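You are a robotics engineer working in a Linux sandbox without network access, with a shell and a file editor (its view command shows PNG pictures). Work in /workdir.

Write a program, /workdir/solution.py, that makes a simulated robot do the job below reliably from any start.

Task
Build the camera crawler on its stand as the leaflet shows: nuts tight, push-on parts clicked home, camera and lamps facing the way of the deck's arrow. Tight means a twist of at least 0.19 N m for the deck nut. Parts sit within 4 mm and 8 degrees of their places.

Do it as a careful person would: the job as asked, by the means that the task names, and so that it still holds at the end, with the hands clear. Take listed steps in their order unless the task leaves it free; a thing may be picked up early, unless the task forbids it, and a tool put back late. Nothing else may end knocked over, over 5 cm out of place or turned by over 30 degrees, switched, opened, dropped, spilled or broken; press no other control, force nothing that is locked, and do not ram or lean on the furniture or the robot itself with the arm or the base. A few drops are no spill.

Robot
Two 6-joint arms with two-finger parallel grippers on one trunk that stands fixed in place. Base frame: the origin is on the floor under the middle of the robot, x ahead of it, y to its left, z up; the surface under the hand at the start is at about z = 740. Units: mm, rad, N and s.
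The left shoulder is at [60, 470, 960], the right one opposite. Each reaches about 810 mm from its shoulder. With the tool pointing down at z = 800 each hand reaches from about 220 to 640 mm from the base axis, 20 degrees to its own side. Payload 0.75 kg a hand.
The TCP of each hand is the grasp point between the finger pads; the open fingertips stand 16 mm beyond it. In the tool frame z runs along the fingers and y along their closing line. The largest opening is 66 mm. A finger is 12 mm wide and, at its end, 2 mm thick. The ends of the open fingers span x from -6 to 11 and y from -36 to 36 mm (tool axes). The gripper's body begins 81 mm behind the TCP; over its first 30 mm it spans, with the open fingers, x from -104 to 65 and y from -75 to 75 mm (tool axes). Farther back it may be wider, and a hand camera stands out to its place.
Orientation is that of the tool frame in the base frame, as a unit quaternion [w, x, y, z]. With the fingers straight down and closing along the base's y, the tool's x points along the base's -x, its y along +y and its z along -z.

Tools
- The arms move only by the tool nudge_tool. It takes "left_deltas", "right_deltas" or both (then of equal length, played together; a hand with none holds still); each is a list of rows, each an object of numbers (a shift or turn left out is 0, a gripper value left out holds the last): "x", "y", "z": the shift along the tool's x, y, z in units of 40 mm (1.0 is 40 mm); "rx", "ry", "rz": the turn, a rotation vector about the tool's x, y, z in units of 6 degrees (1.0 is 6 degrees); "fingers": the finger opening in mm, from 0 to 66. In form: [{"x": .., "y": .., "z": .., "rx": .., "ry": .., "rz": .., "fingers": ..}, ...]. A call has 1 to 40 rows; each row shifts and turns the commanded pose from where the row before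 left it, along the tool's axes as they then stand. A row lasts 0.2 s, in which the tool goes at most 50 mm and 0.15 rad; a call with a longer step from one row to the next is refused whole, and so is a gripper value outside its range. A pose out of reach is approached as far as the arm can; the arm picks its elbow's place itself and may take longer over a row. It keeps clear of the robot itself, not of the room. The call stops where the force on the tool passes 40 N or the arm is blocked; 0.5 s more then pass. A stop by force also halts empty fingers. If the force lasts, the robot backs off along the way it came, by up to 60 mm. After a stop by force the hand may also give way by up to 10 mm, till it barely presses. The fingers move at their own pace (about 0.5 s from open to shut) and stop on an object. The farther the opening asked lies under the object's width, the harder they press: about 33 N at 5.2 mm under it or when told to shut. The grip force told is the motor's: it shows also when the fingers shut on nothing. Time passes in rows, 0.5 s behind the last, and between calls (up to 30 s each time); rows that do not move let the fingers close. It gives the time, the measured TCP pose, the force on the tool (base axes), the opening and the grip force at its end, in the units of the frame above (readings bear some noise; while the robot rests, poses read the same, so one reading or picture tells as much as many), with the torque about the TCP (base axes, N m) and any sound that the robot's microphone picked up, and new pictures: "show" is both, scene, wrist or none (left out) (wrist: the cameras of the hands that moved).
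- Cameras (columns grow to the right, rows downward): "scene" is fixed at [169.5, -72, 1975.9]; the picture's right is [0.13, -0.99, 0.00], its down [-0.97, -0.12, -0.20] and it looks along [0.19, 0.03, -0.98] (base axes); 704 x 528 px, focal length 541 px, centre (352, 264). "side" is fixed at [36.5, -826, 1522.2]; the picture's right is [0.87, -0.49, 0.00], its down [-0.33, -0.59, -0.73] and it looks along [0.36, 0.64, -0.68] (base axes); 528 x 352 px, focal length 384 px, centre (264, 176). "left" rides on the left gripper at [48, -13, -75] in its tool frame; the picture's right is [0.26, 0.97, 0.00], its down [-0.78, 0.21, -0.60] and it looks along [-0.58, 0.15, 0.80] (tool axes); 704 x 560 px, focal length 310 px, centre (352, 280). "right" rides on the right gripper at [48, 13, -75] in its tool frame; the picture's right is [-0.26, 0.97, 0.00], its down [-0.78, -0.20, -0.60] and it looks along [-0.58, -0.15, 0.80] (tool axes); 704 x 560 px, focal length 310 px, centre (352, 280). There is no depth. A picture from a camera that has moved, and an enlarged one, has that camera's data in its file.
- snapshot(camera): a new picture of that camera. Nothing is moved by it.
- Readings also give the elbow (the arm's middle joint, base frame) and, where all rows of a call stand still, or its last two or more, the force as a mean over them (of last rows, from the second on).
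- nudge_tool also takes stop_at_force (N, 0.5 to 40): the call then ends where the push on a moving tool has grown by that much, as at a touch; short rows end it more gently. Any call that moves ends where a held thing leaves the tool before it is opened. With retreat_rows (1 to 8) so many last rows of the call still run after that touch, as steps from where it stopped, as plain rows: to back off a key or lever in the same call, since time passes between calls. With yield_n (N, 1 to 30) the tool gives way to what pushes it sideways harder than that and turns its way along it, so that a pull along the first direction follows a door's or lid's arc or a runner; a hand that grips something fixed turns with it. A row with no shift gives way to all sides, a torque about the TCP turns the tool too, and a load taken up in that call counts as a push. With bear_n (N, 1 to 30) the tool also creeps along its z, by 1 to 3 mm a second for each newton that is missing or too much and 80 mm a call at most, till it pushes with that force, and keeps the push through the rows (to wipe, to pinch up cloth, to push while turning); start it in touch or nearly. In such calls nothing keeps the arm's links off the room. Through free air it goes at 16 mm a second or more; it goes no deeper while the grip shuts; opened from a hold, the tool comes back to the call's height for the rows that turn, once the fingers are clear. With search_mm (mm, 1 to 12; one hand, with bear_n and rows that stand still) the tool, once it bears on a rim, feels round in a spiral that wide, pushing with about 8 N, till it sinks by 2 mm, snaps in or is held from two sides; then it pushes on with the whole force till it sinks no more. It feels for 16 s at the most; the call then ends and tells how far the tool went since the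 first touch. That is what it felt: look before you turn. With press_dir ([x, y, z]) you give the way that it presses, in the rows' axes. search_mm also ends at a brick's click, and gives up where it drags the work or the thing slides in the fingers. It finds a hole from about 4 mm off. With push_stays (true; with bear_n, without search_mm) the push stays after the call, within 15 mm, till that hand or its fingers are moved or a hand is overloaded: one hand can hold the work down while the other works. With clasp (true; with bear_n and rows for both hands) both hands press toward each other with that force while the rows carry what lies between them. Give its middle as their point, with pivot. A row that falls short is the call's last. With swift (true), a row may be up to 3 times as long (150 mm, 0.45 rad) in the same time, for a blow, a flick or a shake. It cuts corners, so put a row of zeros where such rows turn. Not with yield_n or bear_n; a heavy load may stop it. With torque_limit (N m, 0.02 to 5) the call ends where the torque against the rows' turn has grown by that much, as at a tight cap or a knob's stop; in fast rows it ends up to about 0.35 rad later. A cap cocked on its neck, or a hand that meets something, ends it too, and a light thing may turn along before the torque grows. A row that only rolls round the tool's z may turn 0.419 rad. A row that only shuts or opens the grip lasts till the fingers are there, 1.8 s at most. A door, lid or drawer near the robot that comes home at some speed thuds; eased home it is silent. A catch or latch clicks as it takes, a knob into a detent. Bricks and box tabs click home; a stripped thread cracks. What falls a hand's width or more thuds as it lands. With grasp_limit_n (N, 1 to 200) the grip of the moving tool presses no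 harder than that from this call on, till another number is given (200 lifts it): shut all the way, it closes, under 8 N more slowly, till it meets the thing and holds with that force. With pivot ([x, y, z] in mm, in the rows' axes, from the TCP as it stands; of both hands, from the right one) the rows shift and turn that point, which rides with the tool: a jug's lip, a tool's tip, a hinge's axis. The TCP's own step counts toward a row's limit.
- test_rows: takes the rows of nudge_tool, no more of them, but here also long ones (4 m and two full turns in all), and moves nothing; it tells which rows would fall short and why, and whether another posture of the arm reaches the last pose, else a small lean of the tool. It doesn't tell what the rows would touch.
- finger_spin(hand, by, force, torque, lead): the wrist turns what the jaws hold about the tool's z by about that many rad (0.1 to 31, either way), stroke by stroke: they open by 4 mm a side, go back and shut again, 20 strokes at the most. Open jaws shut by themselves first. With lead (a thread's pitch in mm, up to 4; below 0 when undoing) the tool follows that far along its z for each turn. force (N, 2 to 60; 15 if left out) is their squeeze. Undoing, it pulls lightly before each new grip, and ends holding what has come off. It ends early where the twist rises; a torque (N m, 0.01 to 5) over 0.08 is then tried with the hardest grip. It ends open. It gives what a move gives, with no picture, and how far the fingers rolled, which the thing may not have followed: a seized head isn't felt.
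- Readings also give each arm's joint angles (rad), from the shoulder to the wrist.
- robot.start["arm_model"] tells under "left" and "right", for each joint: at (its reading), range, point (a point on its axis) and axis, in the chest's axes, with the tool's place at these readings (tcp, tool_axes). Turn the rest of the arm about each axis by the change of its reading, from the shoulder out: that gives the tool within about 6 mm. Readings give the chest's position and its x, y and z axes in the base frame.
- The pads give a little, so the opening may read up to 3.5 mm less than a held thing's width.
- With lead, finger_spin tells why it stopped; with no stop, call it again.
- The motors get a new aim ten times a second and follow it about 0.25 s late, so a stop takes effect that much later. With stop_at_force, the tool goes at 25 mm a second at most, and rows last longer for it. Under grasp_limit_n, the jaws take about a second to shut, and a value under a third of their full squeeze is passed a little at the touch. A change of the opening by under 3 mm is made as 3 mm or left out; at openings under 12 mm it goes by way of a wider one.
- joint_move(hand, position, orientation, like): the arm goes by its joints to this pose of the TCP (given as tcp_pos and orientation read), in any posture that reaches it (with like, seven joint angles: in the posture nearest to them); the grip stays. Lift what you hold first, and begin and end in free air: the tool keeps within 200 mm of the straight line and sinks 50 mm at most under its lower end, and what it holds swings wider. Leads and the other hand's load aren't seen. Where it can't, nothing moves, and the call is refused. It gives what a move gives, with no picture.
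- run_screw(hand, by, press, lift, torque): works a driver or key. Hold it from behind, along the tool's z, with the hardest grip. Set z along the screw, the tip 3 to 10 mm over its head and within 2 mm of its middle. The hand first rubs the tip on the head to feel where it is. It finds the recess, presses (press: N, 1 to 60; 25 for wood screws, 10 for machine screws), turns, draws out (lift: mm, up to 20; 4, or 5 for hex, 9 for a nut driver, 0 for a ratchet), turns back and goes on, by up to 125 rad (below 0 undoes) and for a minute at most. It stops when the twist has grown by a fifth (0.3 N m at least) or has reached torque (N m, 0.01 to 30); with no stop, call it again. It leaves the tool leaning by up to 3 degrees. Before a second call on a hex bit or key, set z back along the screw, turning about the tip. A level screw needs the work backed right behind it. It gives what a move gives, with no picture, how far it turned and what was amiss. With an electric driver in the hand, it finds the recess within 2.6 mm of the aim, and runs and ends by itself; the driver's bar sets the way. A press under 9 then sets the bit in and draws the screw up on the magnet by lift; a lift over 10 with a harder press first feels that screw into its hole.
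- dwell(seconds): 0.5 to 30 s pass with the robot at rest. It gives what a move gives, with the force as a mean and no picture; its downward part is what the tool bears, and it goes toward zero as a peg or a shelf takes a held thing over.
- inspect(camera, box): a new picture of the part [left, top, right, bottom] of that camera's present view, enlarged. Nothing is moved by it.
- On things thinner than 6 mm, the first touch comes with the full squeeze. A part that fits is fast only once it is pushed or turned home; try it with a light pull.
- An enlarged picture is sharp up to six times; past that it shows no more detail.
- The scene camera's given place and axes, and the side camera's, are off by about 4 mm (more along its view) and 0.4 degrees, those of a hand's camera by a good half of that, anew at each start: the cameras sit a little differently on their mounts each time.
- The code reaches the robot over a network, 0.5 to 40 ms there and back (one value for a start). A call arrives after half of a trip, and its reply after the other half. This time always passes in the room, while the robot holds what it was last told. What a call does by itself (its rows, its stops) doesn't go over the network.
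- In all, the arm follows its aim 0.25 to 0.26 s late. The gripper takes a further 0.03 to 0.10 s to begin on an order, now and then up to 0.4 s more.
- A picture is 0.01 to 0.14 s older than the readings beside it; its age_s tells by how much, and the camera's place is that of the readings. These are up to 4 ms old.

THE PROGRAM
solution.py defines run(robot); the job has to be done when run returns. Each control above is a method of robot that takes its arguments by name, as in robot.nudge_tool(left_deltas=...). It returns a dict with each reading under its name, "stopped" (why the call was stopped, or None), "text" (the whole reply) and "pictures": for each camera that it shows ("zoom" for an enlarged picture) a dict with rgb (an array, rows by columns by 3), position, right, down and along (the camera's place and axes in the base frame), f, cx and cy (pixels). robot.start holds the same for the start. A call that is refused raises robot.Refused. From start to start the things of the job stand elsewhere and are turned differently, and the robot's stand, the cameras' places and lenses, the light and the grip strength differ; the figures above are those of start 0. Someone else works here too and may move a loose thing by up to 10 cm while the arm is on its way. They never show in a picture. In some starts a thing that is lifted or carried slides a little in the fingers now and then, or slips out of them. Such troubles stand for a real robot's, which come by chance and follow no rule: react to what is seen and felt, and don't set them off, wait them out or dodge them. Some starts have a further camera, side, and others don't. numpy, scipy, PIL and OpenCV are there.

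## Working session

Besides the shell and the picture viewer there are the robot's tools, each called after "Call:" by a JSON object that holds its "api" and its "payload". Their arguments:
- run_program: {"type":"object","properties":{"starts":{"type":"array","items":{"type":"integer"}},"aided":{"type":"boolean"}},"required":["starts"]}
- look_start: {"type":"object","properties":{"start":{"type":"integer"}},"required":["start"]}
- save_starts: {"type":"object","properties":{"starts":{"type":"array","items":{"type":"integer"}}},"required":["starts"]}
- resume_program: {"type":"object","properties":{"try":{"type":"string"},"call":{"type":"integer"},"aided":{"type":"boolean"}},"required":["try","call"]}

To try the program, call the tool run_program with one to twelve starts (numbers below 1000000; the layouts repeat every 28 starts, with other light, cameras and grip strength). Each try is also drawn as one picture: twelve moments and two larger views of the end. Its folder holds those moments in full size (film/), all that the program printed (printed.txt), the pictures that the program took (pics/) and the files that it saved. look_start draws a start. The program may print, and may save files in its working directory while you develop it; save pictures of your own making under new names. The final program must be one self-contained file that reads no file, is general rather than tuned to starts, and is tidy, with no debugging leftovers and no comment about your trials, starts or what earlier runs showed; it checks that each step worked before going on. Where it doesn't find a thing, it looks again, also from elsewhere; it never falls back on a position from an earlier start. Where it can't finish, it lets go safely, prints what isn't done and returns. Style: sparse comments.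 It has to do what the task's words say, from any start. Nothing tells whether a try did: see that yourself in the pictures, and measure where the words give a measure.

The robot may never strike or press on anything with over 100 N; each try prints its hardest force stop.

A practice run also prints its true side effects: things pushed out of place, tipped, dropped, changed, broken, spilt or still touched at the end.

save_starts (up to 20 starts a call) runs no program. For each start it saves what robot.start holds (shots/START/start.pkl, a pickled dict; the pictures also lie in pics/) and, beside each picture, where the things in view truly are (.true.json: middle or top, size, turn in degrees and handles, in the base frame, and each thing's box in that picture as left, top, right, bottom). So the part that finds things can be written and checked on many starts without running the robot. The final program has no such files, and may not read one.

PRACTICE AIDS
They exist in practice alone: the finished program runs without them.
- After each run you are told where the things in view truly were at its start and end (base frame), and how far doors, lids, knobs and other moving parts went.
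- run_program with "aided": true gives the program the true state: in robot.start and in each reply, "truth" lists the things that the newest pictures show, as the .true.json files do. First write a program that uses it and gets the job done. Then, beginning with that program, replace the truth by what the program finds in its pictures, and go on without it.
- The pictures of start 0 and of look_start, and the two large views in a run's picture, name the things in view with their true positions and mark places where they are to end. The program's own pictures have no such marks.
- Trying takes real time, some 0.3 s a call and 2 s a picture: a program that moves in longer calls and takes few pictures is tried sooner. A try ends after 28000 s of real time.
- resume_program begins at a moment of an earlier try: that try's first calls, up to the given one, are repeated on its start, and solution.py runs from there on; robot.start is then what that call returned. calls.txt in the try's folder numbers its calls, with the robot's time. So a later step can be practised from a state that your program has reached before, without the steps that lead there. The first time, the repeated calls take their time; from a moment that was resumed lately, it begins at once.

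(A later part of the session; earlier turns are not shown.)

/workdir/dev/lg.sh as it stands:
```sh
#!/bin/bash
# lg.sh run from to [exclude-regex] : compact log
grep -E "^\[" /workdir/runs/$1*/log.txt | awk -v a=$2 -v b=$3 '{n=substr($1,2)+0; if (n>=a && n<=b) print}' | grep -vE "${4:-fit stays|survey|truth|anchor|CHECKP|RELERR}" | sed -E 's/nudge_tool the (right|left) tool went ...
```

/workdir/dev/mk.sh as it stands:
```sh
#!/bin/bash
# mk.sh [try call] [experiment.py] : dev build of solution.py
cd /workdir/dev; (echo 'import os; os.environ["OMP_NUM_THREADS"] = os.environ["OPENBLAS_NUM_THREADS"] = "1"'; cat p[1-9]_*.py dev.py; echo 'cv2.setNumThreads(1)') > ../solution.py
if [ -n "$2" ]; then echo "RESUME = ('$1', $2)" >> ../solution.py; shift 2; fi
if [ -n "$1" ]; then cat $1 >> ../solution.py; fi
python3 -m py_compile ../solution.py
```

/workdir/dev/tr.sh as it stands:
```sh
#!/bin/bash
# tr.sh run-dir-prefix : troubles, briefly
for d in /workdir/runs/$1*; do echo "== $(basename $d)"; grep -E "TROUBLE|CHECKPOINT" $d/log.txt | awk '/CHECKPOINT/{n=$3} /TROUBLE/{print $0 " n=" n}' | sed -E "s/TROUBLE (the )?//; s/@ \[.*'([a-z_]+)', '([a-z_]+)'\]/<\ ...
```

```bash
cd /workdir/dev && bash lg.sh 061_start2033 305 745 "stays|survey|truth|anchor|CHECKP|held|base|down|hover|seen" 150 | head -40; grep -oE "^[0-9]+:|NOROUTE[^)]*\)|MISSING \w+|NOCLEAR \w+|[0-9]+ legs" /tmp/planA.txt /tmp/planB.txt -h | tr '\n' ' '
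```

```text
[320] anyhow wheel 0.36 232 [-0.3 -6.6 1.2 -160.9 -55.4 -51.5] at [471.2 -46.8 769.6] [0. 0. 0. -0.5]
[320] look wheel 0.49 206 [0.2 -6.1 4.5 0.6 -0.4 -1.1] at [471.8 -46.3 773.] [0. 0. 0. -0.5]
[323] anyhow wheel 0.30 219 [1.1 0.7 -4.9 161.9 41.2 65.4] at [473.8 -49.2 771.] [0.5 -1. 0. 0.]
[323] look wheel 0.24 255 [5.5 8.1 -15.1 2.3 -6.3 0.4] at [478.2 -41.8 760.8] [0.5 -1. 0. 0.]
[326] anyhow wheel 0.29 219 [1.1 1.2 -4.8 162. 42.2 65.4] at [473.7 -48.7 771.1] [0.5 -1. 0. 0.]
[326] look wheel 0.24 253 [5.9 8.9 -15.1 2.3 -6.3 0.7] at [478.6 -41. 760.8] [0.5 -1. 0. 0.]
[329] anyhow wheel 0.30 204 [2.4 6.2 -4.9 -159. -48.9 -64.8] at [475. -43.7 771.1] [0.5 -1. 0. 0.]
[329] look wheel 0.51 215 [-1.9 3.6 3.7 -0.3 -0.3 0.9] at [470.8 -46.2 779.6] [0.5 -1. 0. 0.]
[331] look wheel 0.52 216 [-0.7 0. -0. -1.1 -0.2 -0.3] at [470.1 -46.2 779.6] [1.3 -1.5 0. 0.]
[339] pinch 0.00 24.00 [-0.8 -0. 0.2 0.1 0.3 -0.1]
[339] TROUBLE the grip missed 
[356] seated chassis 0.80 758 [0.7 -0.3 -0.1 -0.2 0. 0.4]
[360] anyhow wheel 0.62 172 [1.8 -10. 5.8 -161. -46.6 -54.5] at [473.4 -50.2 774.3] [0. 0. 0. -0.5]
[360] look wheel 0.51 215 [0.2 -5.9 4.4 4.5 0.7 0.3] at [471.7 -46.1 772.9] [0. 0. 0. -0.5]
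[363] anyhow wheel 0.28 230 [-1.1 1.7 -2.3 78.7 20.4 32.7] at [472.3 -48.2 772.4] [0.5 -1. 0. 0.]
[363] look wheel 0.27 252 [0.9 5.7 -4.8 -1.2 -7.6 -0.4] at [474.2 -44.3 769.9] [0.5 -1. 0. 0.]
[366] anyhow wheel 0.33 208 [-1.2 5.3 -3.5 158.8 44.3 63.7] at [472.1 -44.6 771.2] [0.5 -1. 0. 0.]
[366] look wheel 0.25 256 [5.3 8.8 -13.8 -1.1 -7.6 0.8] at [478.6 -41.1 760.9] [0.5 -1. 0. 0.]
[369] anyhow wheel 0.47 179 [-4.2 10.7 0. -87.5 -26.5 -28.9] at [469.1 -39.2 774.7] [0.5 -1. 0. 0.]
[369] look wheel 0.46 191 [-5.4 12.4 5.3 -15.7 -2.3 -3.3] at [467.9 -37.5 780.] [0.5 -1. 0. 0.]
[372] anyhow wheel 0.42 188 [2. -5.5 -1.5 -67.8 -22.7 -22.9] at [470. -43. 778.6] [0.1 -1. 0. 0.]
[372] look wheel 0.41 221 [2.1 -5.9 -0.7 -2.7 -3.3 -1.4] at [470. -43.5 779.3] [0.1 -1. 0. 0.]
[375] anyhow wheel 0.57 139 [1.3 -5.5 -0.6 14.2 5.4 5.2] at [471. -48.5 778.7] [0. 0. -0.1 -2.]
[375] look wheel 0.51 135 [3.2 -4.9 -6.6 -1.5 -0.1 -1.4] at [472.9 -47.8 772.7] [0. 0. -0.1 -2.]
[378] anyhow wheel 0.48 191 [-2.1 8.4 2.6 -58.1 -19.7 -21.3] at [471.4 -40.6 774.5] [0.5 -3. 0. 0.]
[378] look wheel 0.41 211 [-1.5 3.9 5.2 -6.5 -2.8 -1.7] at [472. -45.1 777.1] [0.5 -3. 0. 0.]
[383] lower 18 [1.1 -0.6 5.5 0.1 -0.2 -0.3] (array([-10.7, -13.4, 0.4]), 'right', array([0.93, 1.05, 0.62, -0.39, 1.31, -0.87]), array([488., -22., 84
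[388] pinch 23.30 24.00 [-0.6 -1.4 -5.7 -0.6 0.3 -0.1]
[419] seated chassis 0.81 744 [0.5 0. -0.1 -0.2 0. 0.3]
[421] look wheel 0.68 229 [-0.4 -0.7 -0.2 0. 0.3 -0.4] at [516.1 431.3 769.6] [1.5 0. 0. 0.]
[429] pinch 33.30 34.00 [-0.5 0.1 1.1 0.2 0. 0.1]
[458] seated wheel 0.62 233 [0.4 0.5 0.1 -1.9 0.1 -0.1]
[460] look wheel 0.66 248 [-0.8 -0.3 -0.3 -0.2 -0.1 -0.4] at [565.9 132.3 760.5] [3.5 0. 0. -0.2]
[470] pinch 33.30 34.00 [-0.3 0.2 2.1 0. 0.1 0.]
[521] felt wheel [-0.3 1.2 0.9 -1.6 -1.5 -0.1] w33.30
[530] seated wheel 0.64 233 [0.4 -0.4 0.1 -0.6 0.2 -0.3]
[533] look wheel 0.59 255 [-0.6 -0. -0.5 -0.1 -0.1 -0.4] at [634.9 -332.5 760.3] [0.5 0. 0. -0.5]
[543] pinch 33.30 34.00 [-0.7 0.5 -0.3 -0.1 0.3 -0.1]
[593] felt wheel [-0.5 0.7 -1.1 0.6 -0.1 -0.2] w33.30
[602] seated wheel 0.60 234 [-0.3 -0.8 -1.1 -1.6 0.6 1.1]
0: 24 legs 2: 31 legs 4: 30 legs 6: 24 legs 8: 31 legs 10: 29 legs 12: 22 legs 14: 27 legs 16: 23 legs 18: 26 legs 20: 26 legs 22: 24 legs 24: 26 legs 26: 30 legs 1: 22 legs 3: 25 legs 5: 29 legs 7: 28 legs 9: 31 legs 11: 25 legs 13: 23 legs 15: 33 legs 17: 27 legs 19: 24 legs 21: 30 legs 23: NOCLEAR deck 29 legs 
```

```bash
cd /workdir/dev && grep -B3 -A3 "^23:" /tmp/planB.txt | cut -c1-700; ls /tmp/gap*; ./mk.sh
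```

```text
# snags [np.int64(0)]
21: [552. 109.] 166 -> [394.  50.] 28 (92s) lamL0/0* lamL45/45* decL0/0* wheL4/4* wheL26/26* bumR15/15* bumL15/15* lamR45/45* lamL15/15* > | chaL0/0 wheR0/0 wheL11/15 wheR15/15 wheL26/0 batL1/0 bumR6/0 bumL0/0 decL0/0 decL0/0 decR0/0 recL45/45 masR45/45* masR45/45* masR45/45 lamL0/0 lamL0/0 antR0/0 antR0/0 rolR15/15 rolR30/30 | 30 legs 92+19s
# snags [1, 1, 1, 1, 1]
23: [616. 164.] 172 -> [463. 182.] 15 (130s) batL12/0* NOCLEAR deck > lamL30/30* rolR30/30* decR22/15* | chaL0/0 wheR30/30 wheL48/30 wheR15/29* wheL29/15 wheR49/50* wheL29/15 batL0/0 bumL30/30 bumR46/45 decL14/30 decL15/15 decR45/45 recR15/15* recL15/15 masR15/15* masL30/60 lamL45/45 lamL15/15* lamL45/45 antR30/30 antL45/45 rolL15/15 rolR15/15* rolL15/15 | 29 legs 130+29s
# snags [np.int64(0)]
Traceback (most recent call last):
  File "/workdir/dev/t21.py", line 39, in <module>
/tmp/gap23_dec.pkl
/tmp/gap23_dec.png
```

Call:
{"api": "run_program", "payload": {"starts": [2037,2038,2039,2040,2041,2042,2043]}}

```text
start 2037: the program ran to its end; ended at 2629 s after 1478 calls; force stops 0; side effects: none; picture: runs/062_start2037/film.png
truly, at the start (base frame, mm): work stand middle [561.0, 108.0, 768.0], turned 166.0 degrees; crawler chassis middle [463.0, 599.0, 779.0], turned -158.0 degrees; drive wheel unit middle [351.0, 27.0, 768.0], turned 176.0 degrees; drive wheel unit middle [510.0, -186.0, 787.0], turned -91.0 degrees; drive wheel unit middle [518.0, -3.0, 768.0], turned 2.0 degrees; drive wheel unit middle [600.0, -187.0, 787.0], turned -91.0 degrees; battery pack middle [440.0, 381.0, 762.0], turned -93.0 degrees; crawler bumper middle [645.0, -397.0, 750.0], turned 159.0 degrees; crawler bumper middle [342.0, -228.0, 759.0], turned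 -126.0 degrees; crawler deck middle [581.0, 410.0, 769.0], turned -2.0 degrees; roll bar middle [498.0, -260.0, 799.0], turned -1.0 degrees; roll bar middle [497.0, -306.0, 799.0], turned -1.0 degrees; radio receiver middle [658.0, 212.0, 752.0], turned -79.0 degrees; mast camera middle [540.0, -406.0, 760.0], turned 174.0 degrees; deck nut middle [412.0, 161.0, 752.0], turned 137.0 degrees; deck nut middle [468.0, -363.0, 752.0], turned 142.0 degrees
truly, at the end (base frame, mm): work stand middle [413.0, 125.0, 768.0], turned -135.0 degrees; crawler chassis middle [413.0, 125.0, 816.0], turned -135.0 degrees; drive wheel unit middle [439.0, 209.0, 810.0], turned -135.0 degrees; drive wheel unit middle [329.0, 99.0, 810.0], turned -136.0 degrees; drive wheel unit middle [497.0, 151.0, 810.0], turned 45.0 degrees; drive wheel unit middle [387.0, 41.0, 810.0], turned 44.0 degrees; crawler bumper middle [493.0, 205.0, 806.0], turned -134.0 degrees; crawler bumper middle [334.0, 45.0, 806.0], turned 45.0 degrees; crawler deck middle [414.0, 124.0, 841.0], turned 45.0 degrees; roll bar middle [386.0, 153.0, 883.0], turned 45.0 degrees; roll bar middle [442.0, 96.0, 883.0], turned 45.0 degrees; radio receiver middle [355.0, 66.0, 846.0], turned -135.0 degrees; mast camera middle [417.0, 127.0, 875.0], turned 46.0 degrees; deck nut middle [448.0, 160.0, 846.0], turned -163.0 degrees; deck nut middle [378.0, 89.0, 846.0], turned 45.0 degrees; head lamp middle [493.0, 161.0, 852.0], turned 45.0 degrees
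rss 461 done 19 calls 1478 real 2068 cpu 307 filled 19

start 2038: the program ran to its end; ended at 2468 s after 1395 calls; force stops 0; side effects: none; picture: runs/062_start2038/film.png
truly, at the start (base frame, mm): work stand middle [572.0, -75.0, 768.0], turned 50.0 degrees; crawler chassis middle [531.0, 436.0, 778.0], turned 84.0 degrees; drive wheel unit middle [433.0, 14.0, 768.0], turned -93.0 degrees; drive wheel unit middle [518.0, -338.0, 787.0], turned -95.0 degrees; drive wheel unit middle [615.0, -258.0, 787.0], turned -95.0 degrees; drive wheel unit middle [608.0, -346.0, 787.0], turned -95.0 degrees; battery pack middle [409.0, 215.0, 762.0], turned -91.0 degrees; crawler bumper middle [366.0, -395.0, 759.0], turned -95.0 degrees; crawler bumper middle [615.0, -577.0, 750.0], turned -28.0 degrees; crawler deck middle [546.0, 214.0, 769.0], turned -1.0 degrees; roll bar middle [499.0, -411.0, 799.0], turned -5.0 degrees; roll bar middle [495.0, -456.0, 799.0], turned -5.0 degrees; radio receiver middle [320.0, 310.0, 761.0], turned 117.0 degrees; mast camera middle [773.0, -497.0, 760.0], turned 130.0 degrees; deck nut middle [314.0, 86.0, 752.0], turned -126.0 degrees; deck nut middle [386.0, -284.0, 761.0], turned -35.0 degrees
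truly, at the end (base frame, mm): work stand middle [397.0, -58.0, 768.0], turned 119.0 degrees; crawler chassis middle [397.0, -59.0, 816.0], turned -61.0 degrees; drive wheel unit middle [395.0, 29.0, 810.0], turned 119.0 degrees; drive wheel unit middle [471.0, -107.0, 810.0], turned 119.0 degrees; drive wheel unit middle [399.0, -148.0, 810.0], turned -61.0 degrees; drive wheel unit middle [324.0, -11.0, 810.0], turned -61.0 degrees; battery pack middle [397.0, -59.0, 813.0], turned -61.0 degrees; crawler bumper middle [342.0, 40.0, 806.0], turned 119.0 degrees; crawler bumper middle [452.0, -158.0, 806.0], turned -61.0 degrees; crawler deck middle [397.0, -59.0, 841.0], turned -61.0 degrees; roll bar middle [432.0, -40.0, 883.0], turned 119.0 degrees; roll bar middle [363.0, -79.0, 883.0], turned 119.0 degrees; radio receiver middle [357.0, 13.0, 846.0], turned 119.0 degrees; mast camera middle [400.0, -63.0, 875.0], turned -60.0 degrees; deck nut middle [373.0, -15.0, 846.0], turned -117.0 degrees; deck nut middle [421.0, -103.0, 846.0], turned -49.0 degrees
rss 427 done 19 calls 1395 real 1836 cpu 217 filled 19

start 2039: the program ran to its end; ended at 2859 s after 1611 calls; force stops 0; side effects: none; picture: runs/062_start2039/film.png
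truly, at the start (base frame, mm): work stand middle [616.0, 167.0, 768.0], turned -8.0 degrees; crawler chassis middle [555.0, 497.0, 779.0], turned -1.0 degrees; drive wheel unit middle [567.0, -44.0, 771.0], turned -80.0 degrees; drive wheel unit middle [579.0, -189.0, 787.0], turned -90.0 degrees; drive wheel unit middle [583.0, -393.0, 768.0], turned -142.0 degrees; drive wheel unit middle [686.0, -326.0, 778.0], turned 9.0 degrees; battery pack middle [465.0, 294.0, 761.0], turned 115.0 degrees; crawler bumper middle [383.0, -272.0, 759.0], turned -58.0 degrees; crawler bumper middle [355.0, -138.0, 750.0], turned 179.0 degrees; crawler deck middle [620.0, 297.0, 764.0], turned -1.0 degrees; roll bar middle [567.0, -263.0, 799.0], turned 0.0 degrees; roll bar middle [567.0, -309.0, 799.0], turned 0.0 degrees; radio receiver middle [427.0, 18.0, 752.0], turned 57.0 degrees; mast camera middle [475.0, -406.0, 760.0], turned -152.0 degrees; deck nut middle [680.0, -234.0, 761.0], turned -57.0 degrees; deck nut middle [658.0, -66.0, 761.0], turned -28.0 degrees
truly, at the end (base frame, mm): work stand middle [462.0, 117.0, 768.0], turned 20.0 degrees; crawler chassis middle [461.0, 117.0, 816.0], turned 21.0 degrees; drive wheel unit middle [519.0, 182.0, 810.0], turned -159.0 degrees; drive wheel unit middle [548.0, 105.0, 810.0], turned 20.0 degrees; drive wheel unit middle [403.0, 51.0, 810.0], turned 21.0 degrees; drive wheel unit middle [374.0, 128.0, 810.0], turned -160.0 degrees; battery pack middle [461.0, 117.0, 813.0], turned -159.0 degrees; crawler bumper middle [356.0, 77.0, 806.0], turned -159.0 degrees; crawler bumper middle [567.0, 156.0, 806.0], turned -159.0 degrees; crawler deck middle [462.0, 117.0, 841.0], turned 21.0 degrees; roll bar middle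 [476.0, 79.0, 883.0], turned 21.0 degrees; roll bar middle [447.0, 154.0, 883.0], turned 21.0 degrees; radio receiver middle [385.0, 87.0, 846.0], turned -159.0 degrees; mast camera middle [466.0, 118.0, 875.0], turned 21.0 degrees; deck nut middle [508.0, 134.0, 846.0], turned 150.0 degrees; deck nut middle [414.0, 99.0, 846.0], turned -100.0 degrees
rss 703 done 19 calls 1611 real 2336 cpu 453 filled 19

start 2040: the program ran to its end; ended at 2799 s after 1581 calls; force stops 0; side effects: none; picture: runs/062_start2040/film.png
truly, at the start (base frame, mm): work stand middle [501.0, 151.0, 768.0], turned 179.0 degrees; crawler chassis middle [537.0, 641.0, 778.0], turned -109.0 degrees; drive wheel unit middle [536.0, 28.0, 769.0], turned -27.0 degrees; drive wheel unit middle [529.0, -139.0, 787.0], turned -90.0 degrees; drive wheel unit middle [619.0, -51.0, 787.0], turned -90.0 degrees; drive wheel unit middle [619.0, -139.0, 787.0], turned -90.0 degrees; battery pack middle [424.0, 417.0, 762.0], turned -89.0 degrees; crawler bumper middle [338.0, -383.0, 750.0], turned -165.0 degrees; crawler bumper middle [354.0, -264.0, 759.0], turned -179.0 degrees; crawler deck middle [561.0, 420.0, 769.0], turned 1.0 degrees; roll bar middle [517.0, -213.0, 799.0], turned 0.0 degrees; roll bar middle [517.0, -259.0, 799.0], turned 0.0 degrees; radio receiver middle [437.0, 254.0, 752.0], turned -139.0 degrees; mast camera middle [631.0, -296.0, 764.0], turned -100.0 degrees; deck nut middle [639.0, 32.0, 752.0], turned -160.0 degrees; deck nut middle [334.0, 58.0, 752.0], turned 170.0 degrees
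truly, at the end (base frame, mm): work stand middle [411.0, 115.0, 768.0], turned -134.0 degrees; crawler chassis middle [411.0, 115.0, 816.0], turned 47.0 degrees; drive wheel unit middle [435.0, 200.0, 810.0], turned -133.0 degrees; drive wheel unit middle [388.0, 29.0, 810.0], turned 47.0 degrees; drive wheel unit middle [328.0, 86.0, 810.0], turned -133.0 degrees; drive wheel unit middle [494.0, 143.0, 810.0], turned 47.0 degrees; battery pack middle [411.0, 114.0, 813.0], turned -133.0 degrees; crawler bumper middle [488.0, 197.0, 806.0], turned 47.0 degrees; crawler bumper middle [334.0, 32.0, 806.0], turned -133.0 degrees; crawler deck middle [412.0, 114.0, 841.0], turned 47.0 degrees; roll bar middle [382.0, 142.0, 883.0], turned 47.0 degrees; roll bar middle [441.0, 87.0, 883.0], turned 47.0 degrees; radio receiver middle [354.0, 54.0, 846.0], turned 46.0 degrees; mast camera middle [414.0, 117.0, 875.0], turned 47.0 degrees; deck nut middle [377.0, 78.0, 846.0], turned 138.0 degrees; deck nut middle [445.0, 151.0, 846.0], turned 132.0 degrees
rss 460 done 19 calls 1581 real 2129 cpu 314 filled 19

start 2041: the program ran to its end; ended at 2960 s after 1679 calls; force stops 0; side effects: none; picture: runs/062_start2041/film.png
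truly, at the start (base frame, mm): work stand middle [510.0, 143.0, 768.0], turned 23.0 degrees; crawler chassis middle [412.0, 591.0, 778.0], turned 10.0 degrees; drive wheel unit middle [479.0, -101.0, 787.0], turned -90.0 degrees; drive wheel unit middle [479.0, -189.0, 787.0], turned -90.0 degrees; drive wheel unit middle [550.0, -30.0, 768.0], turned 93.0 degrees; drive wheel unit middle [666.0, -161.0, 768.0], turned -171.0 degrees; battery pack middle [376.0, 382.0, 762.0], turned -86.0 degrees; crawler bumper middle [392.0, -395.0, 750.0], turned -12.0 degrees; crawler bumper middle [363.0, -224.0, 759.0], turned -93.0 degrees; crawler deck middle [512.0, 391.0, 769.0], turned 4.0 degrees; roll bar middle [467.0, -263.0, 799.0], turned 0.0 degrees; roll bar middle [467.0, -309.0, 799.0], turned 0.0 degrees; radio receiver middle [453.0, 276.0, 752.0], turned -82.0 degrees; mast camera middle [609.0, -305.0, 769.0], turned -2.0 degrees; deck nut middle [286.0, -31.0, 752.0], turned 164.0 degrees; deck nut middle [372.0, 114.0, 752.0], turned -35.0 degrees
truly, at the end (base frame, mm): work stand middle [365.0, 22.0, 768.0], turned -9.0 degrees; crawler chassis middle [365.0, 22.0, 816.0], turned -9.0 degrees; drive wheel unit middle [435.0, -31.0, 810.0], turned -9.0 degrees; drive wheel unit middle [295.0, 74.0, 810.0], turned 171.0 degrees; drive wheel unit middle [448.0, 50.0, 810.0], turned 171.0 degrees; drive wheel unit middle [282.0, -7.0, 810.0], turned -9.0 degrees; battery pack middle [365.0, 22.0, 813.0], turned -9.0 degrees; crawler bumper middle [476.0, 4.0, 806.0], turned -9.0 degrees; crawler bumper middle [253.0, 40.0, 806.0], turned -9.0 degrees; crawler deck middle [364.0, 23.0, 841.0], turned 171.0 degrees; roll bar middle [371.0, 62.0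, 883.0], turned 171.0 degrees; roll bar middle [358.0, -17.0, 883.0], turned -9.0 degrees; radio receiver middle [446.0, 9.0, 846.0], turned -9.0 degrees; mast camera middle [360.0, 23.0, 875.0], turned 171.0 degrees; deck nut middle [414.0, 14.0, 846.0], turned 15.0 degrees; deck nut middle [315.0, 30.0, 846.0], turned -72.0 degrees
rss 490 done 19 calls 1679 real 2358 cpu 375 filled 19

start 2042: the program ran to its end; ended at 2779 s after 1362 calls; force stops 0; side effects: none; picture: runs/062_start2042/film.png
truly, at the start (base frame, mm): work stand middle [552.0, 87.0, 768.0], turned -126.0 degrees; crawler chassis middle [454.0, 557.0, 779.0], turned 81.0 degrees; drive wheel unit middle [529.0, -101.0, 787.0], turned -90.0 degrees; drive wheel unit middle [529.0, -189.0, 787.0], turned -90.0 degrees; drive wheel unit middle [720.0, -308.0, 768.0], turned -8.0 degrees; drive wheel unit middle [619.0, -189.0, 787.0], turned -90.0 degrees; battery pack middle [409.0, 364.0, 762.0], turned -93.0 degrees; crawler bumper middle [336.0, -113.0, 759.0], turned -93.0 degrees; crawler bumper middle [383.0, -311.0, 759.0], turned -90.0 degrees; crawler deck middle [546.0, 356.0, 769.0], turned -3.0 degrees; roll bar middle [517.0, -263.0, 799.0], turned 0.0 degrees; roll bar middle [517.0, -309.0, 799.0], turned 0.0 degrees; radio receiver middle [440.0, 246.0, 752.0], turned 120.0 degrees; mast camera middle [337.0, -183.0, 769.0], turned 157.0 degrees; deck nut middle [644.0, -405.0, 752.0], turned -122.0 degrees; deck nut middle [431.0, 97.0, 752.0], turned 39.0 degrees
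truly, at the end (base frame, mm): work stand middle [409.0, 101.0, 768.0], turned -123.0 degrees; crawler chassis middle [409.0, 101.0, 816.0], turned -123.0 degrees; drive wheel unit middle [418.0, 189.0, 810.0], turned -123.0 degrees; drive wheel unit middle [400.0, 13.0, 810.0], turned 56.0 degrees; drive wheel unit middle [486.0, 144.0, 810.0], turned 57.0 degrees; drive wheel unit middle [333.0, 58.0, 810.0], turned -123.0 degrees; battery pack middle [409.0, 100.0, 813.0], turned -123.0 degrees; crawler bumper middle [347.0, 6.0, 806.0], turned 57.0 degrees; crawler bumper middle [471.0, 195.0, 806.0], turned -123.0 degrees; crawler deck middle [409.0, 100.0, 841.0], turned 57.0 degrees; roll bar middle [517.0, -263.0, 799.0], turned 0.0 degrees; roll bar middle [517.0, -309.0, 799.0], turned 0.0 degrees; radio receiver middle [463.0, 262.0, 752.0], turned -60.0 degrees; mast camera middle [338.0, -187.0, 769.0], turned 164.0 degrees; deck nut middle [382.0, 59.0, 846.0], turned -83.0 degrees; deck nut middle [391.0, 178.0, 752.0], turned 32.0 degrees
ution.py", line 2528, in take
    route, pick, opening = self.approach(thing, plan)
                           ~~~~~~~~~~~~~^^^^^^^^^^^^^
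  File "solution.py", line 2458, in approach
    raise Trouble(f"the {thing.kind.name} is not where it was")
<run_path>.Trouble: the deck nut is not where it was

rss 650 done 10 calls 1362 real 2535 cpu 824 filled 10

start 2043: the program ran to its end; ended at 2431 s after 1347 calls; force stops 0; side effects: none; picture: runs/062_start2043/film.png
truly, at the start (base frame, mm): work stand middle [594.0, 156.0, 768.0], turned 87.0 degrees; crawler chassis middle [436.0, 557.0, 779.0], turned -142.0 degrees; drive wheel unit middle [452.0, 126.0, 768.0], turned 69.0 degrees; drive wheel unit middle [529.0, -189.0, 787.0], turned -90.0 degrees; drive wheel unit middle [619.0, -101.0, 787.0], turned -90.0 degrees; drive wheel unit middle [619.0, -189.0, 787.0], turned -90.0 degrees; battery pack middle [410.0, 366.0, 762.0], turned -88.0 degrees; crawler bumper middle [403.0, 24.0, 750.0], turned -114.0 degrees; crawler bumper middle [477.0, -396.0, 750.0], turned 158.0 degrees; crawler deck middle [547.0, 371.0, 769.0], turned 2.0 degrees; roll bar middle [517.0, -263.0, 799.0], turned 0.0 degrees; roll bar middle [517.0, -309.0, 799.0], turned 0.0 degrees; radio receiver middle [320.0, 53.0, 752.0], turned 87.0 degrees; mast camera middle [661.0, -343.0, 763.0], turned -38.0 degrees; deck nut middle [397.0, -236.0, 761.0], turned 174.0 degrees; deck nut middle [358.0, -375.0, 752.0], turned 27.0 degrees
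truly, at the end (base frame, mm): work stand middle [387.0, 79.0, 768.0], turned 73.0 degrees; crawler chassis middle [387.0, 80.0, 816.0], turned 73.0 degrees; drive wheel unit middle [448.0, 142.0, 810.0], turned 73.0 degrees; drive wheel unit middle [404.0, -7.0, 810.0], turned 73.0 degrees; drive wheel unit middle [370.0, 166.0, 810.0], turned -106.0 degrees; drive wheel unit middle [326.0, 17.0, 810.0], turned -107.0 degrees; battery pack middle [386.0, 80.0, 813.0], turned -107.0 degrees; crawler bumper middle [419.0, 188.0, 806.0], turned -106.0 degrees; crawler bumper middle [355.0, -29.0, 806.0], turned 73.0 degrees; crawler deck middle [387.0, 79.0, 841.0], turned 73.0 degrees; roll bar middle [349.0, 91.0, 883.0], turned 73.0 degrees; roll bar middle [426.0, 67.0, 883.0], turned 73.0 degrees; radio receiver middle [363.0, 0.0, 846.0], turned 73.0 degrees; mast camera middle [389.0, 83.0, 875.0], turned 72.0 degrees; deck nut middle [373.0, 32.0, 846.0], turned -131.0 degrees; deck nut middle [401.0, 128.0, 846.0], turned 87.0 degrees
rss 419 done 19 calls 1347 real 1933 cpu 301 filled 19
```

```bash
cd /workdir/dev; bash tr.sh 062; tail -8 /tmp/planB.txt | cut -c1-200
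```

```text
== 062_start2037

== 062_start2038

== 062_start2039
[223] stand was lost from view <place_stand.drag>  n=0;
== 062_start2040
[1449] right arm was stopped: out of reach <follow.send>  n=17;
== 062_start2041
[1405] a pose is out of reach <line.solve>  n=18;[1457] a pose is out of reach <line.solve>  n=18;[1586] roll bar is not home <advance.finish>  n=19;
== 062_start2042
[252] mast camera is not where it was <take.approach>  n=0;[292] mast camera is not where it was <take.approach>  n=0;[352] hand met something <lay.lower>  n=0;[1051] deck nut can't be got at <take.approach>  n=10;[1084] deck nut is not where it was <take.approach>  n=10;[1125] deck nut is not where it was <take.approach>  n=10;[1168] deck nut is not where it was <take.approach>  n=10;[1188] deck nut is not where it was <take.approach>  n=10;[1224] deck nut is not where it was <take.approach>  n=10;[1268] grip missed <take.pinch>  n=10;[1315] deck nut is not where it was <take.approach>  n=10;[1357] deck nut is not where it was <take.approach>  n=10;
== 062_start2043
[1250] roll bar is not held as it was meant to be <aim_at.check_hold>  n=18;[1259] hand met something <lay.lower>  n=18;
               ~~~~~~~~~~~~~~~~~^^^^^^^^^^
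  File "/workdir/dev/p8_job.py", line 358, in look_at_seat
    arm, pose = self.vantage(seat, sights)
                ~~~~~~~~~~~~^^^^^^^^^^^^^^
  File "/workdir/dev/p8_job.py", line 336, in vantage
    eyes = poses @ arm.mount
                   ^^^^^^^^^
AttributeError: 'A' object has no attribute 'mount'
```

View /workdir/runs/062_start2042/film.png

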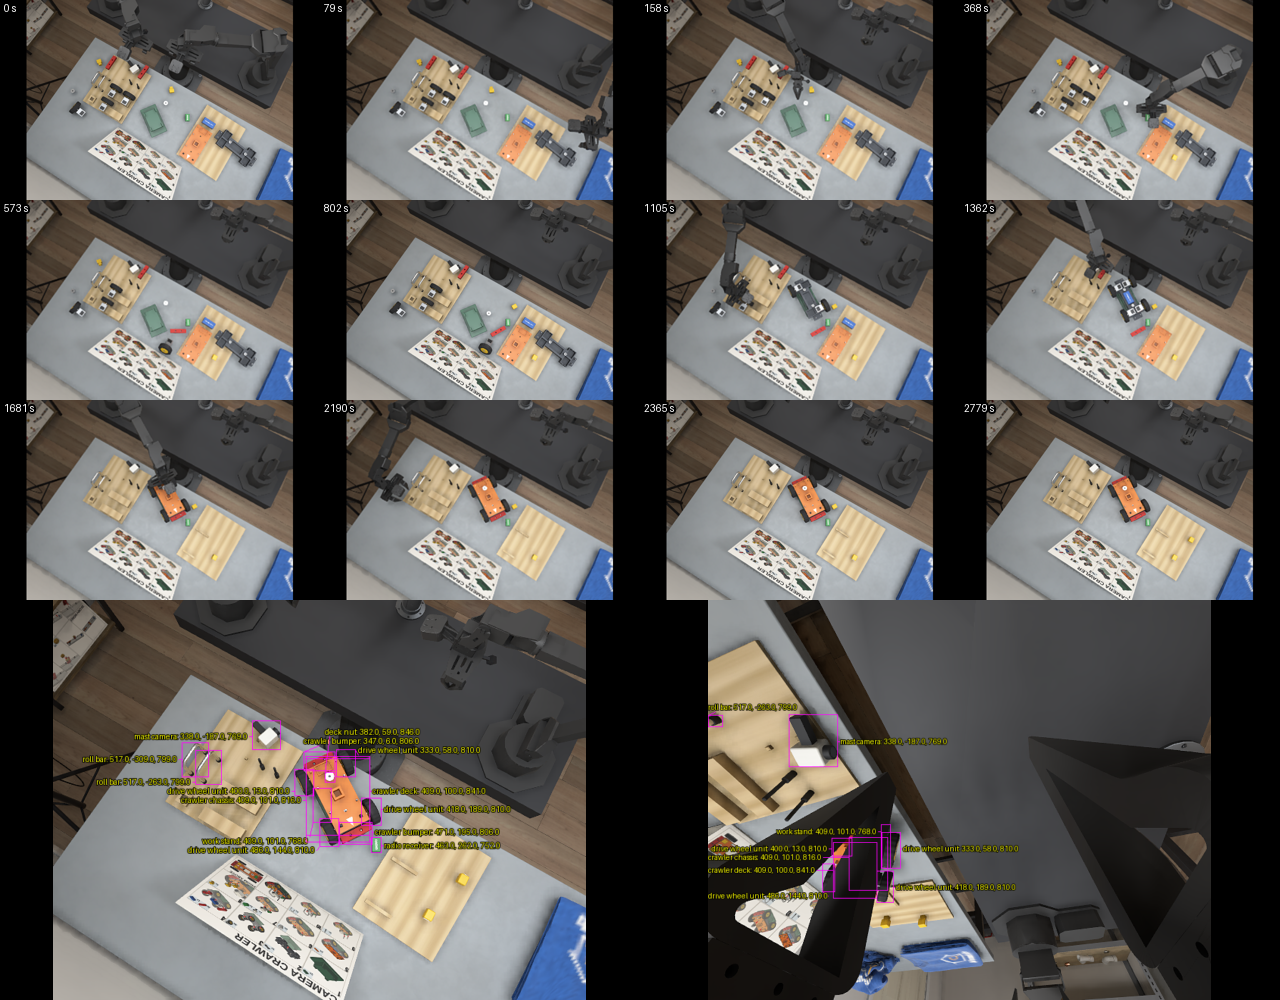

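```bash
cd /workdir/dev && grep -E "nut|station|snags|TROUBLE|look stand|drag" ../runs/062_start2042/log.txt | grep -vE "survey|stays|calib" | awk '{n=substr($1,2)+0; if (n<1130) print}' | grep -vE "down|hover|roll" | cut -c1-170 | sed -E 's/ +/ /g' | head -70
```

```text
[110] station [412.03 84.41] 45.25 130.30 127.85
[110] say snags [np.int64(0)]
[252] TROUBLE the mast camera is not where it was @ ['advance', 'place_stand', 'lay_out', 'put_aside', 'take', 'approach'] 
[292] TROUBLE the mast camera is not where it was @ ['advance', 'place_stand', 'lay_out', 'put_aside', 'take', 'approach'] 
[352] TROUBLE the hand met something @ ['advance', 'place_stand', 'lay_out', 'put_aside', 'lay', 'lower'] 
[376] fit look stand 0.41 306 [-0.7 -0.6 0.1 0.3 0. -0. ] at [555.9 89.4 739.8] 
[388] drag [-12.4 4.4 -0.6 -0.2 -0.3 -1.6] [23.6 -7.7 0.2] 7.20 12.65 [-62. 3. 16. -22. 19. -4.]
[390] drag [-16. 3.8 -0.7 0.1 -0.1 -1.6] [11.1 4. -0.9] 7.20 15.77 [-66. 2. 17. -23. 18. -9.]
[392] drag [-16.3 2.1 -0.8 0.2 -0.1 -0.8] [12.8 0.5 0. ] 7.20 15.72 [-70. -0. 19. -25. 16. -11.]
[394] drag [-14.5 0.9 -0.7 0. -0.1 -0.5] [20.9 -3.8 0.2] 7.20 13.77 [-73. -1. 19. -26. 17. -13.]
[396] drag [-17. 0.2 -0.4 0.1 0. -0.2] [12.6 2.4 -0.2] 7.20 16.18 [-75. 1. 15. -26. 19. -13.]
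[398] drag [-17.1 -0.1 -0.4 0.4 -0.2 0.1] [10.5 5.9 0.7] 7.20 15.70 [-77. 4. 11. -30. 21. -12.]
[400] drag [-13.1 -2.3 -0.2 0.3 -0.1 0.4] [13.8 3.6 -0.2] 7.20 11.61 [-78. 4. 10. -33. 21. -10.]
[402] drag [-14.8 -3.6 -0.1 0.2 -0.1 0.9] [10.9 6.5 -0.9] 7.20 12.87 [-80. 6. 7. -35. 23. -8.]
[404] drag [-15.1 -4.9 0. 0.2 0. 1.1] [12.5 6.5 -0.1] 7.20 12.73 [-84. 6. 5. -36. 22. -9.]
[406] drag [-8.7 -5.2 0.1 0.2 0.1 1.2] [12.8 6. -0.1] 7.20 6.34 [-87. 6. 7. -36. 19. -10.]
[408] drag [-6.5 -5.6 -0. 0.1 0.1 1.2] [16.2 3.4 3. ] 7.20 4.33 [-88. 5. 8. -37. 17. -10.]
[410] drag [-10.4 -9.5 -0.4 0.3 0.6 2.5] [15.9 5.1 2.6] 7.20 7.74 [-92. 4. 10. -36. 12. -8.]
[416] fit look stand 0.43 358 [ 0.4 0.2 -0.3 -0.1 0.1 0. ] at [413. 103.2 739.7] 
[909] fit look deck nut 0.67 79 [ 0. 0.9 -0. -0.1 -0. 0. ] at [ 650.5 -403. 740. ] 
[919] fit held deck nut 0.74 65 [-0.9 -0.1 0.1 0.1 0.1 0. ] at [ 650.5 -403.9 790.3] 
[921] fit held deck nut 0.50 65 [ 0.1 0.1 -0.2 -0.1 0.1 -0. ] at [379.4 55.8 903.1] 
[925] fit held deck nut 0.45 63 [-0. 0.1 0. -0.1 -0.1 0. ] at [386. 59.3 854.4] 
[945] fit held deck nut 0.59 63 [-0.7 -0.1 0.4 -0.1 1.1 0.1] at [386.2 60.8 839.4] 
[945] say seen deck nut [0.6 2. 5.4 0.7 0.3 0. ] F [-0.9 -0.9 1.4] w 22.20 t 1692
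[952] fit seated deck nut 0.59 78 [ 0.6 0.3 6.1 -0.3 0.6 0. ]
[1048] fit anyhow deck nut 0.64 87 [ -1.5 -15.6 1.5 -2.4 0.1 -108.6] at [726.5 81.8 753.8] 
[1048] fit look deck nut 0.64 87 [ -1.5 -15.6 1.5 -2.4 0.1 -108.6] at [726.5 81.8 753.8] 
[1051] fit anyhow deck nut 0.58 89 [ -11.7 18.8 4.3 -1.9 -5. -127.2] at [714.7 100.7 758.1] 
[1051] fit look deck nut 0.50 113 [-12.5 0.6 3.8 -0.6 -0. -0.4] at [714. 82.4 757.6] 
[1051] TROUBLE the deck nut can't be got at @ ['advance', 'fit_next', 'take', 'approach'] 
[1072] fit anyhow deck nut 0.48 66 [ 6.9 5.2 -0.3 -0.5 -0.5 -89.5] at [ 633.2 -264.6 776.2] 
[1072] fit look deck nut 0.47 67 [ 2.1 -10.9 -2.3 -0.1 10.7 0.2] at [ 628.5 -280.7 774.3] 
[1075] fit anyhow deck nut 0.62 87 [ -3.8 7.6 -1.3 -5.6 -16.6 -90. ] at [ 624.7 -273.2 773. ] 
[1075] fit look deck nut 0.62 87 [ -3.8 7.6 -1.3 -5.6 -16.6 -90. ] at [ 624.7 -273.2 773. ] 
[1078] fit anyhow deck nut 0.44 64 [ 15.7 -15.4 3.2 7.6 3.3 -89.9] at [ 640.4 -288.6 776.2] 
[1078] fit look deck nut 0.49 76 [ 10.7 -32. 6. -21.7 -14.5 176.7] at [ 635.4 -305.2 779. ] 
[1081] fit anyhow deck nut 0.47 93 [-21.4 16. -1.9 -1.6 12.9 -89.3] at [ 614. -289.2 777. ] 
[1081] fit look deck nut 0.51 69 [ -9.4 29.9 -6.2 -22.3 -38.8 174.2] at [ 626. -275.3 772.8] 
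[1084] fit anyhow deck nut 0.31 82 [ 1.8 -13. -4.2 -12.5 8.1 -8. ] at [ 627.8 -288.2 768.6] 
[1084] fit look deck nut 0.21 77 [-2.3 -3.7 9.7 8.2 -0.2 1.2] at [ 623.8 -279. 782.5] 
[1084] TROUBLE the deck nut is not where it was @ ['advance', 'fit_next', 'take', 'approach'] 
[1111] fit anyhow deck nut 0.56 83 [-5.6 13.9 2.2 -3.5 3.3 90. ] at [ 631.7 -265.3 781.6] 
[1111] fit look deck nut 0.50 87 [13. -7.1 -8.6 16.4 18.6 -1.3] at [ 650.3 -286.3 770.7] 
[1113] fit look deck nut 0.52 88 [ -21.7 -0.3 6.5 -32.5 50.4 -168.6] at [ 628.6 -286.5 777.2] 
[1116] fit anyhow deck nut 0.57 88 [ 13.3 12.9 -1. -19.4 6. -87.9] at [ 641.9 -273.7 776.2] 
[1116] fit look deck nut 0.52 88 [ 1.1 0.3 1.5 -0.1 3.2 0.1] at [ 629.7 -286.2 778.8] 
[1119] fit anyhow deck nut 0.62 88 [ -4.5 12.9 -2.4 -45.9 26.5 -79.4] at [ 625.2 -273.3 776.4] 
[1119] fit look deck nut 0.62 88 [ -4.5 12.9 -2.4 -45.9 26.5 -79.4] at [ 625.2 -273.3 776.4] 
[1122] fit anyhow deck nut 0.55 64 [ 16. -15.9 -3.6 -29.4 -18.7 -86.3] at [ 641.1 -289.1 772.7] 
[1122] fit look deck nut 0.43 97 [ 12.5 -33.6 3.3 -89.2 11. -149.3] at [ 637.7 -306.8 779.7] 
[1125] fit anyhow deck nut 0.29 99 [ -0.1 -5.5 -9.3 12.6 -13.4 -0.6] at [ 637.5 -312.4 770.4] 
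[1125] fit look deck nut 0.25 80 [ -4.3 16.1 0.1 -90.6 45.5 -139.6] at [ 633.4 -290.7 779.8] 
[1125] TROUBLE the deck nut is not where it was @ ['advance', 'fit_next', 'take', 'approach'] 
<run_path>.Trouble: the deck nut is not where it was
```

```bash
cd /workdir/dev && sed -n '/^class Bench/,$p' p7_plan.py
```

```text
class Bench:
    """What stands where on the table, and the ways to get each part to its seat."""

    def __init__(self, arms):
        self.arms, self.loose, self.seats, self.station, self.tow, self.ground = arms, [], [], None, None, None
        self.tows, self.reserve = 0, RESERVE
        self.shunned = {kind: np.zeros(len(arms) * len(kind.grips)) for kind in KINDS}

    @property
    def stand(self):
        return next(t for t in self.loose if t.kind is STAND)

    @property
    def parts(self):
        return [t for t in self.loose if t.kind not in (*FIXTURES, STAND)]

    @property
    def covered(self):
        return any(s.filled and s.kind is DECK for s in self.seats)

    def things(self, *but):
        return [t for t in self.loose + [s for s in self.seats if s.filled] if t not in but]

    def terrain_of_fixtures(self):
        return Terrain([t for t in self.loose if t.kind in FIXTURES])

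    def terrain_under(self, thing):
        return Terrain([t for t in self.things(thing) if t.kind in (*FIXTURES, STAND) or t.on_stand is not None])

    def missing(self, kind):
        return kind.count - sum(t.kind is kind for t in self.things())

    def empty_seats(self, kind):
        return [s for s in self.seats if s.kind is kind and not s.filled]

    def plan_for(self, T):
        self.station = Thing(STAND, T)
        self.seats = seats_on(self.station)

    def move_crawler(self, T):
        self.stand.T = self.station.T = T
        for seat in self.seats:
            seat.T = T @ seat.on_stand

    def stand_way(self):
        return towing_way(self.stand.T, *self.tow) if self.tow else self.stand.T[None]

    def at_step(self, step):
        """What will stand on the table when that step begins."""
        gone = {STAND} | {s.kind for s in self.seats if s.step < step}
        return [t for t in self.loose if t.kind not in gone] + [self.station] + [s for s in self.seats if s.filled or s.step < step]

    def ways_to_take(self, part, things):
        terrain = Terrain([t for t in things if t is not part])
        skews = (0,) if part.kind in (NUT, ANTENNA, BAR) else SKEWS
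        for tweaks, good in ((EXACT, 2.5), ((skews, (0,), (0,)), 10), ((skews, (0, -7, 7), (0, 7)), np.inf)):
            options = Options(self.arms, part.kind, [part.T], terrain, tweaks=tweaks)
            if options.least() < good:
                break
        options.cost += self.shunned[part.kind][options.hold]
        return options

    def places(self, kind, things, away_from=None, many=False):
        terrain, ground = Terrain(things), self.ground.copy()
        if away_from:
            cv2.circle(ground, (away_from.middle[:2] - AREA_LO).astype(int)[::-1].tolist(), 230, 0, -1)
        options = Options(self.arms, kind, free_places(self.arms, kind, terrain, ground, many), terrain)
        from_edge = lookup(cv2.distanceTransform(self.ground, cv2.DIST_L2, 5), options.part[:, :3, 3])
        options.cost += np.maximum(60 + 1.5 * kind.shape.reach - from_edge, 0) / 50
        return options

    def goal(self, seats):
        """The ways to hold a part on one of the seats; where the hand's camera sees it end-on, its tilt is hard to measure."""
        kind, terrain = seats[0].kind, Terrain(self.at_step(seats[0].step))
        options = Options(self.arms, kind, [s.entry for s in seats], terrain, True, reserve=self.reserve)
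        sights = unit((options.tool @ shift(48, 0, -75) - options.part @ frame(kind.shape.middle))[:, :3, 3])
        options.cost += 3 * np.maximum(1 - np.arccos(sights[:, 2].clip(-1, 1)) / 0.42, 0)
        return options

    def routes(self, parts, seats, things):
        """For each of the parts the best way to each of the seats, with these things standing round."""
        goals, between, table = [self.goal([seat]) for seat in seats], None, []
        for part in parts:
            start = self.ways_to_take(part, things)
            table.append([best_route(start, goal) for goal in goals])
            for n, goal in enumerate(goals):
                if cost_of(table[-1][n]) > RELAY + 1:
                    between = between or self.places(part.kind, [t for t in things if [t] != parts])
                    table[-1][n] = best_route(start, goal, between, relays=range(5))
                if table[-1][n] is None and len(parts) == len(seats) == 1:
                    table[-1][n] = best_route(start, goal, self.places(part.kind, [t for t in things if t is not part], many=True), relays=range(5))
        return table

    def pairs(self, kind, things):
        """Which loose part of that kind goes on which empty seat, and its route; the easiest first."""
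        parts, seats = [t for t in self.parts if t.kind is kind], self.empty_seats(kind)
        table = self.routes(parts, seats, things)
        chosen = zip(*linear_sum_assignment(np.reshape([cost_of(r) for row in table for r in row], (len(parts), len(seats)))))
        return sorted(((parts[i], seats[j], table[i][j]) for i, j in chosen), key=lambda pair: cost_of(pair[2]))

    def way_aside(self, part, seats, away_from=None):
        """The route by which the part can be laid ready for one of the seats, clear of the crawler and of the stand's way."""
        now = self.things(part)
        later = now + [Thing(STAND, T) for T in self.stand_way()] + [self.station] + [s for s in self.seats if s.step <= seats[0].step]
        start, places = self.ways_to_take(part, now), self.places(part.kind, later, away_from)
        route = best_route(start, self.goal(seats), places, self.places(part.kind, now), range(1, 6))
        if route is None and self.in_the_way(part, 0):
            route = best_route(start, places)
        return route

    def blockers(self, part):
        """The few loose parts that keep the hands from a good grip on this one."""
        def cost(without):
            return self.ways_to_take(part, self.things(*without)).least()

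        near = [t for t in self.parts if t is not part and norm(t.middle - part.middle) < 330]
        enough = cost(near) + 6
        if cost(()) <= enough:
            return []
        for thing in sorted(near, key=lambda t: (t.kind not in (ANTENNA, BAR), -norm(t.middle - part.middle))):
            if cost([t for t in near if t is not thing]) <= enough:
                near.remove(thing)
        return near

    def in_the_way(self, part, step):
        """Whether the stand, or the crawler up to that step, would meet the part."""
        built, points = [s for s in self.seats if s.step <= step], apply(part.T, part.shape.skin)
        return bool(swept(self.stand_way(), part) or step > 2 and (Terrain(built).under(points, 12) > TABLE + 1).any())

    def forecast(self):
        """For each part the step, the seat and the route that it will have when its turn comes."""
        for kind, step in {s.kind: s.step for s in self.seats if not s.filled}.items():
            for pair in self.pairs(kind, self.at_step(step) + [s for s in self.seats if s.step == step > 2]):
                yield step, *pair

    def snags(self):
        """How many parts would have no way to their seats, even if laid ready beforehand, or could not be tightened there."""
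        def aside(part, seat):
            route = self.way_aside(part, [seat])
            return route and route.relays

        return sum(not (route and not self.in_the_way(part, step) or aside(part, seat)) or seat.kind is NUT and stretch(seat.T) > 581
                   for step, part, seat, route in self.forecast() if self.ways_to_take(part, self.things()).least() < np.inf)

    def choose_station(self):
        tried = []
        for T, self.tow in itertools.islice(good_stations(self), 5):
            self.plan_for(T)
            tried.append((self.snags(), T, self.tow))
            if not tried[-1][0]:
                break
        trace("say", "snags", [t[0] for t in tried])  #D
        _, T, self.tow = min(tried, key=lambda t: t[0])
        self.plan_for(T)

    def misplaced(self):
        """The parts, with their seats, that are in the way or are better moved before the crawler takes up the room."""
        found = []
        for step, part, seat, route in self.forecast():
            if self.in_the_way(part, step):
                found.insert(0, (part, seat))
            elif route is None or route.cost > 2 * RELAY and cost_of(self.way_aside(part, [seat])) < route.cost - 3:
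                found.append((part, seat))
        return found
```

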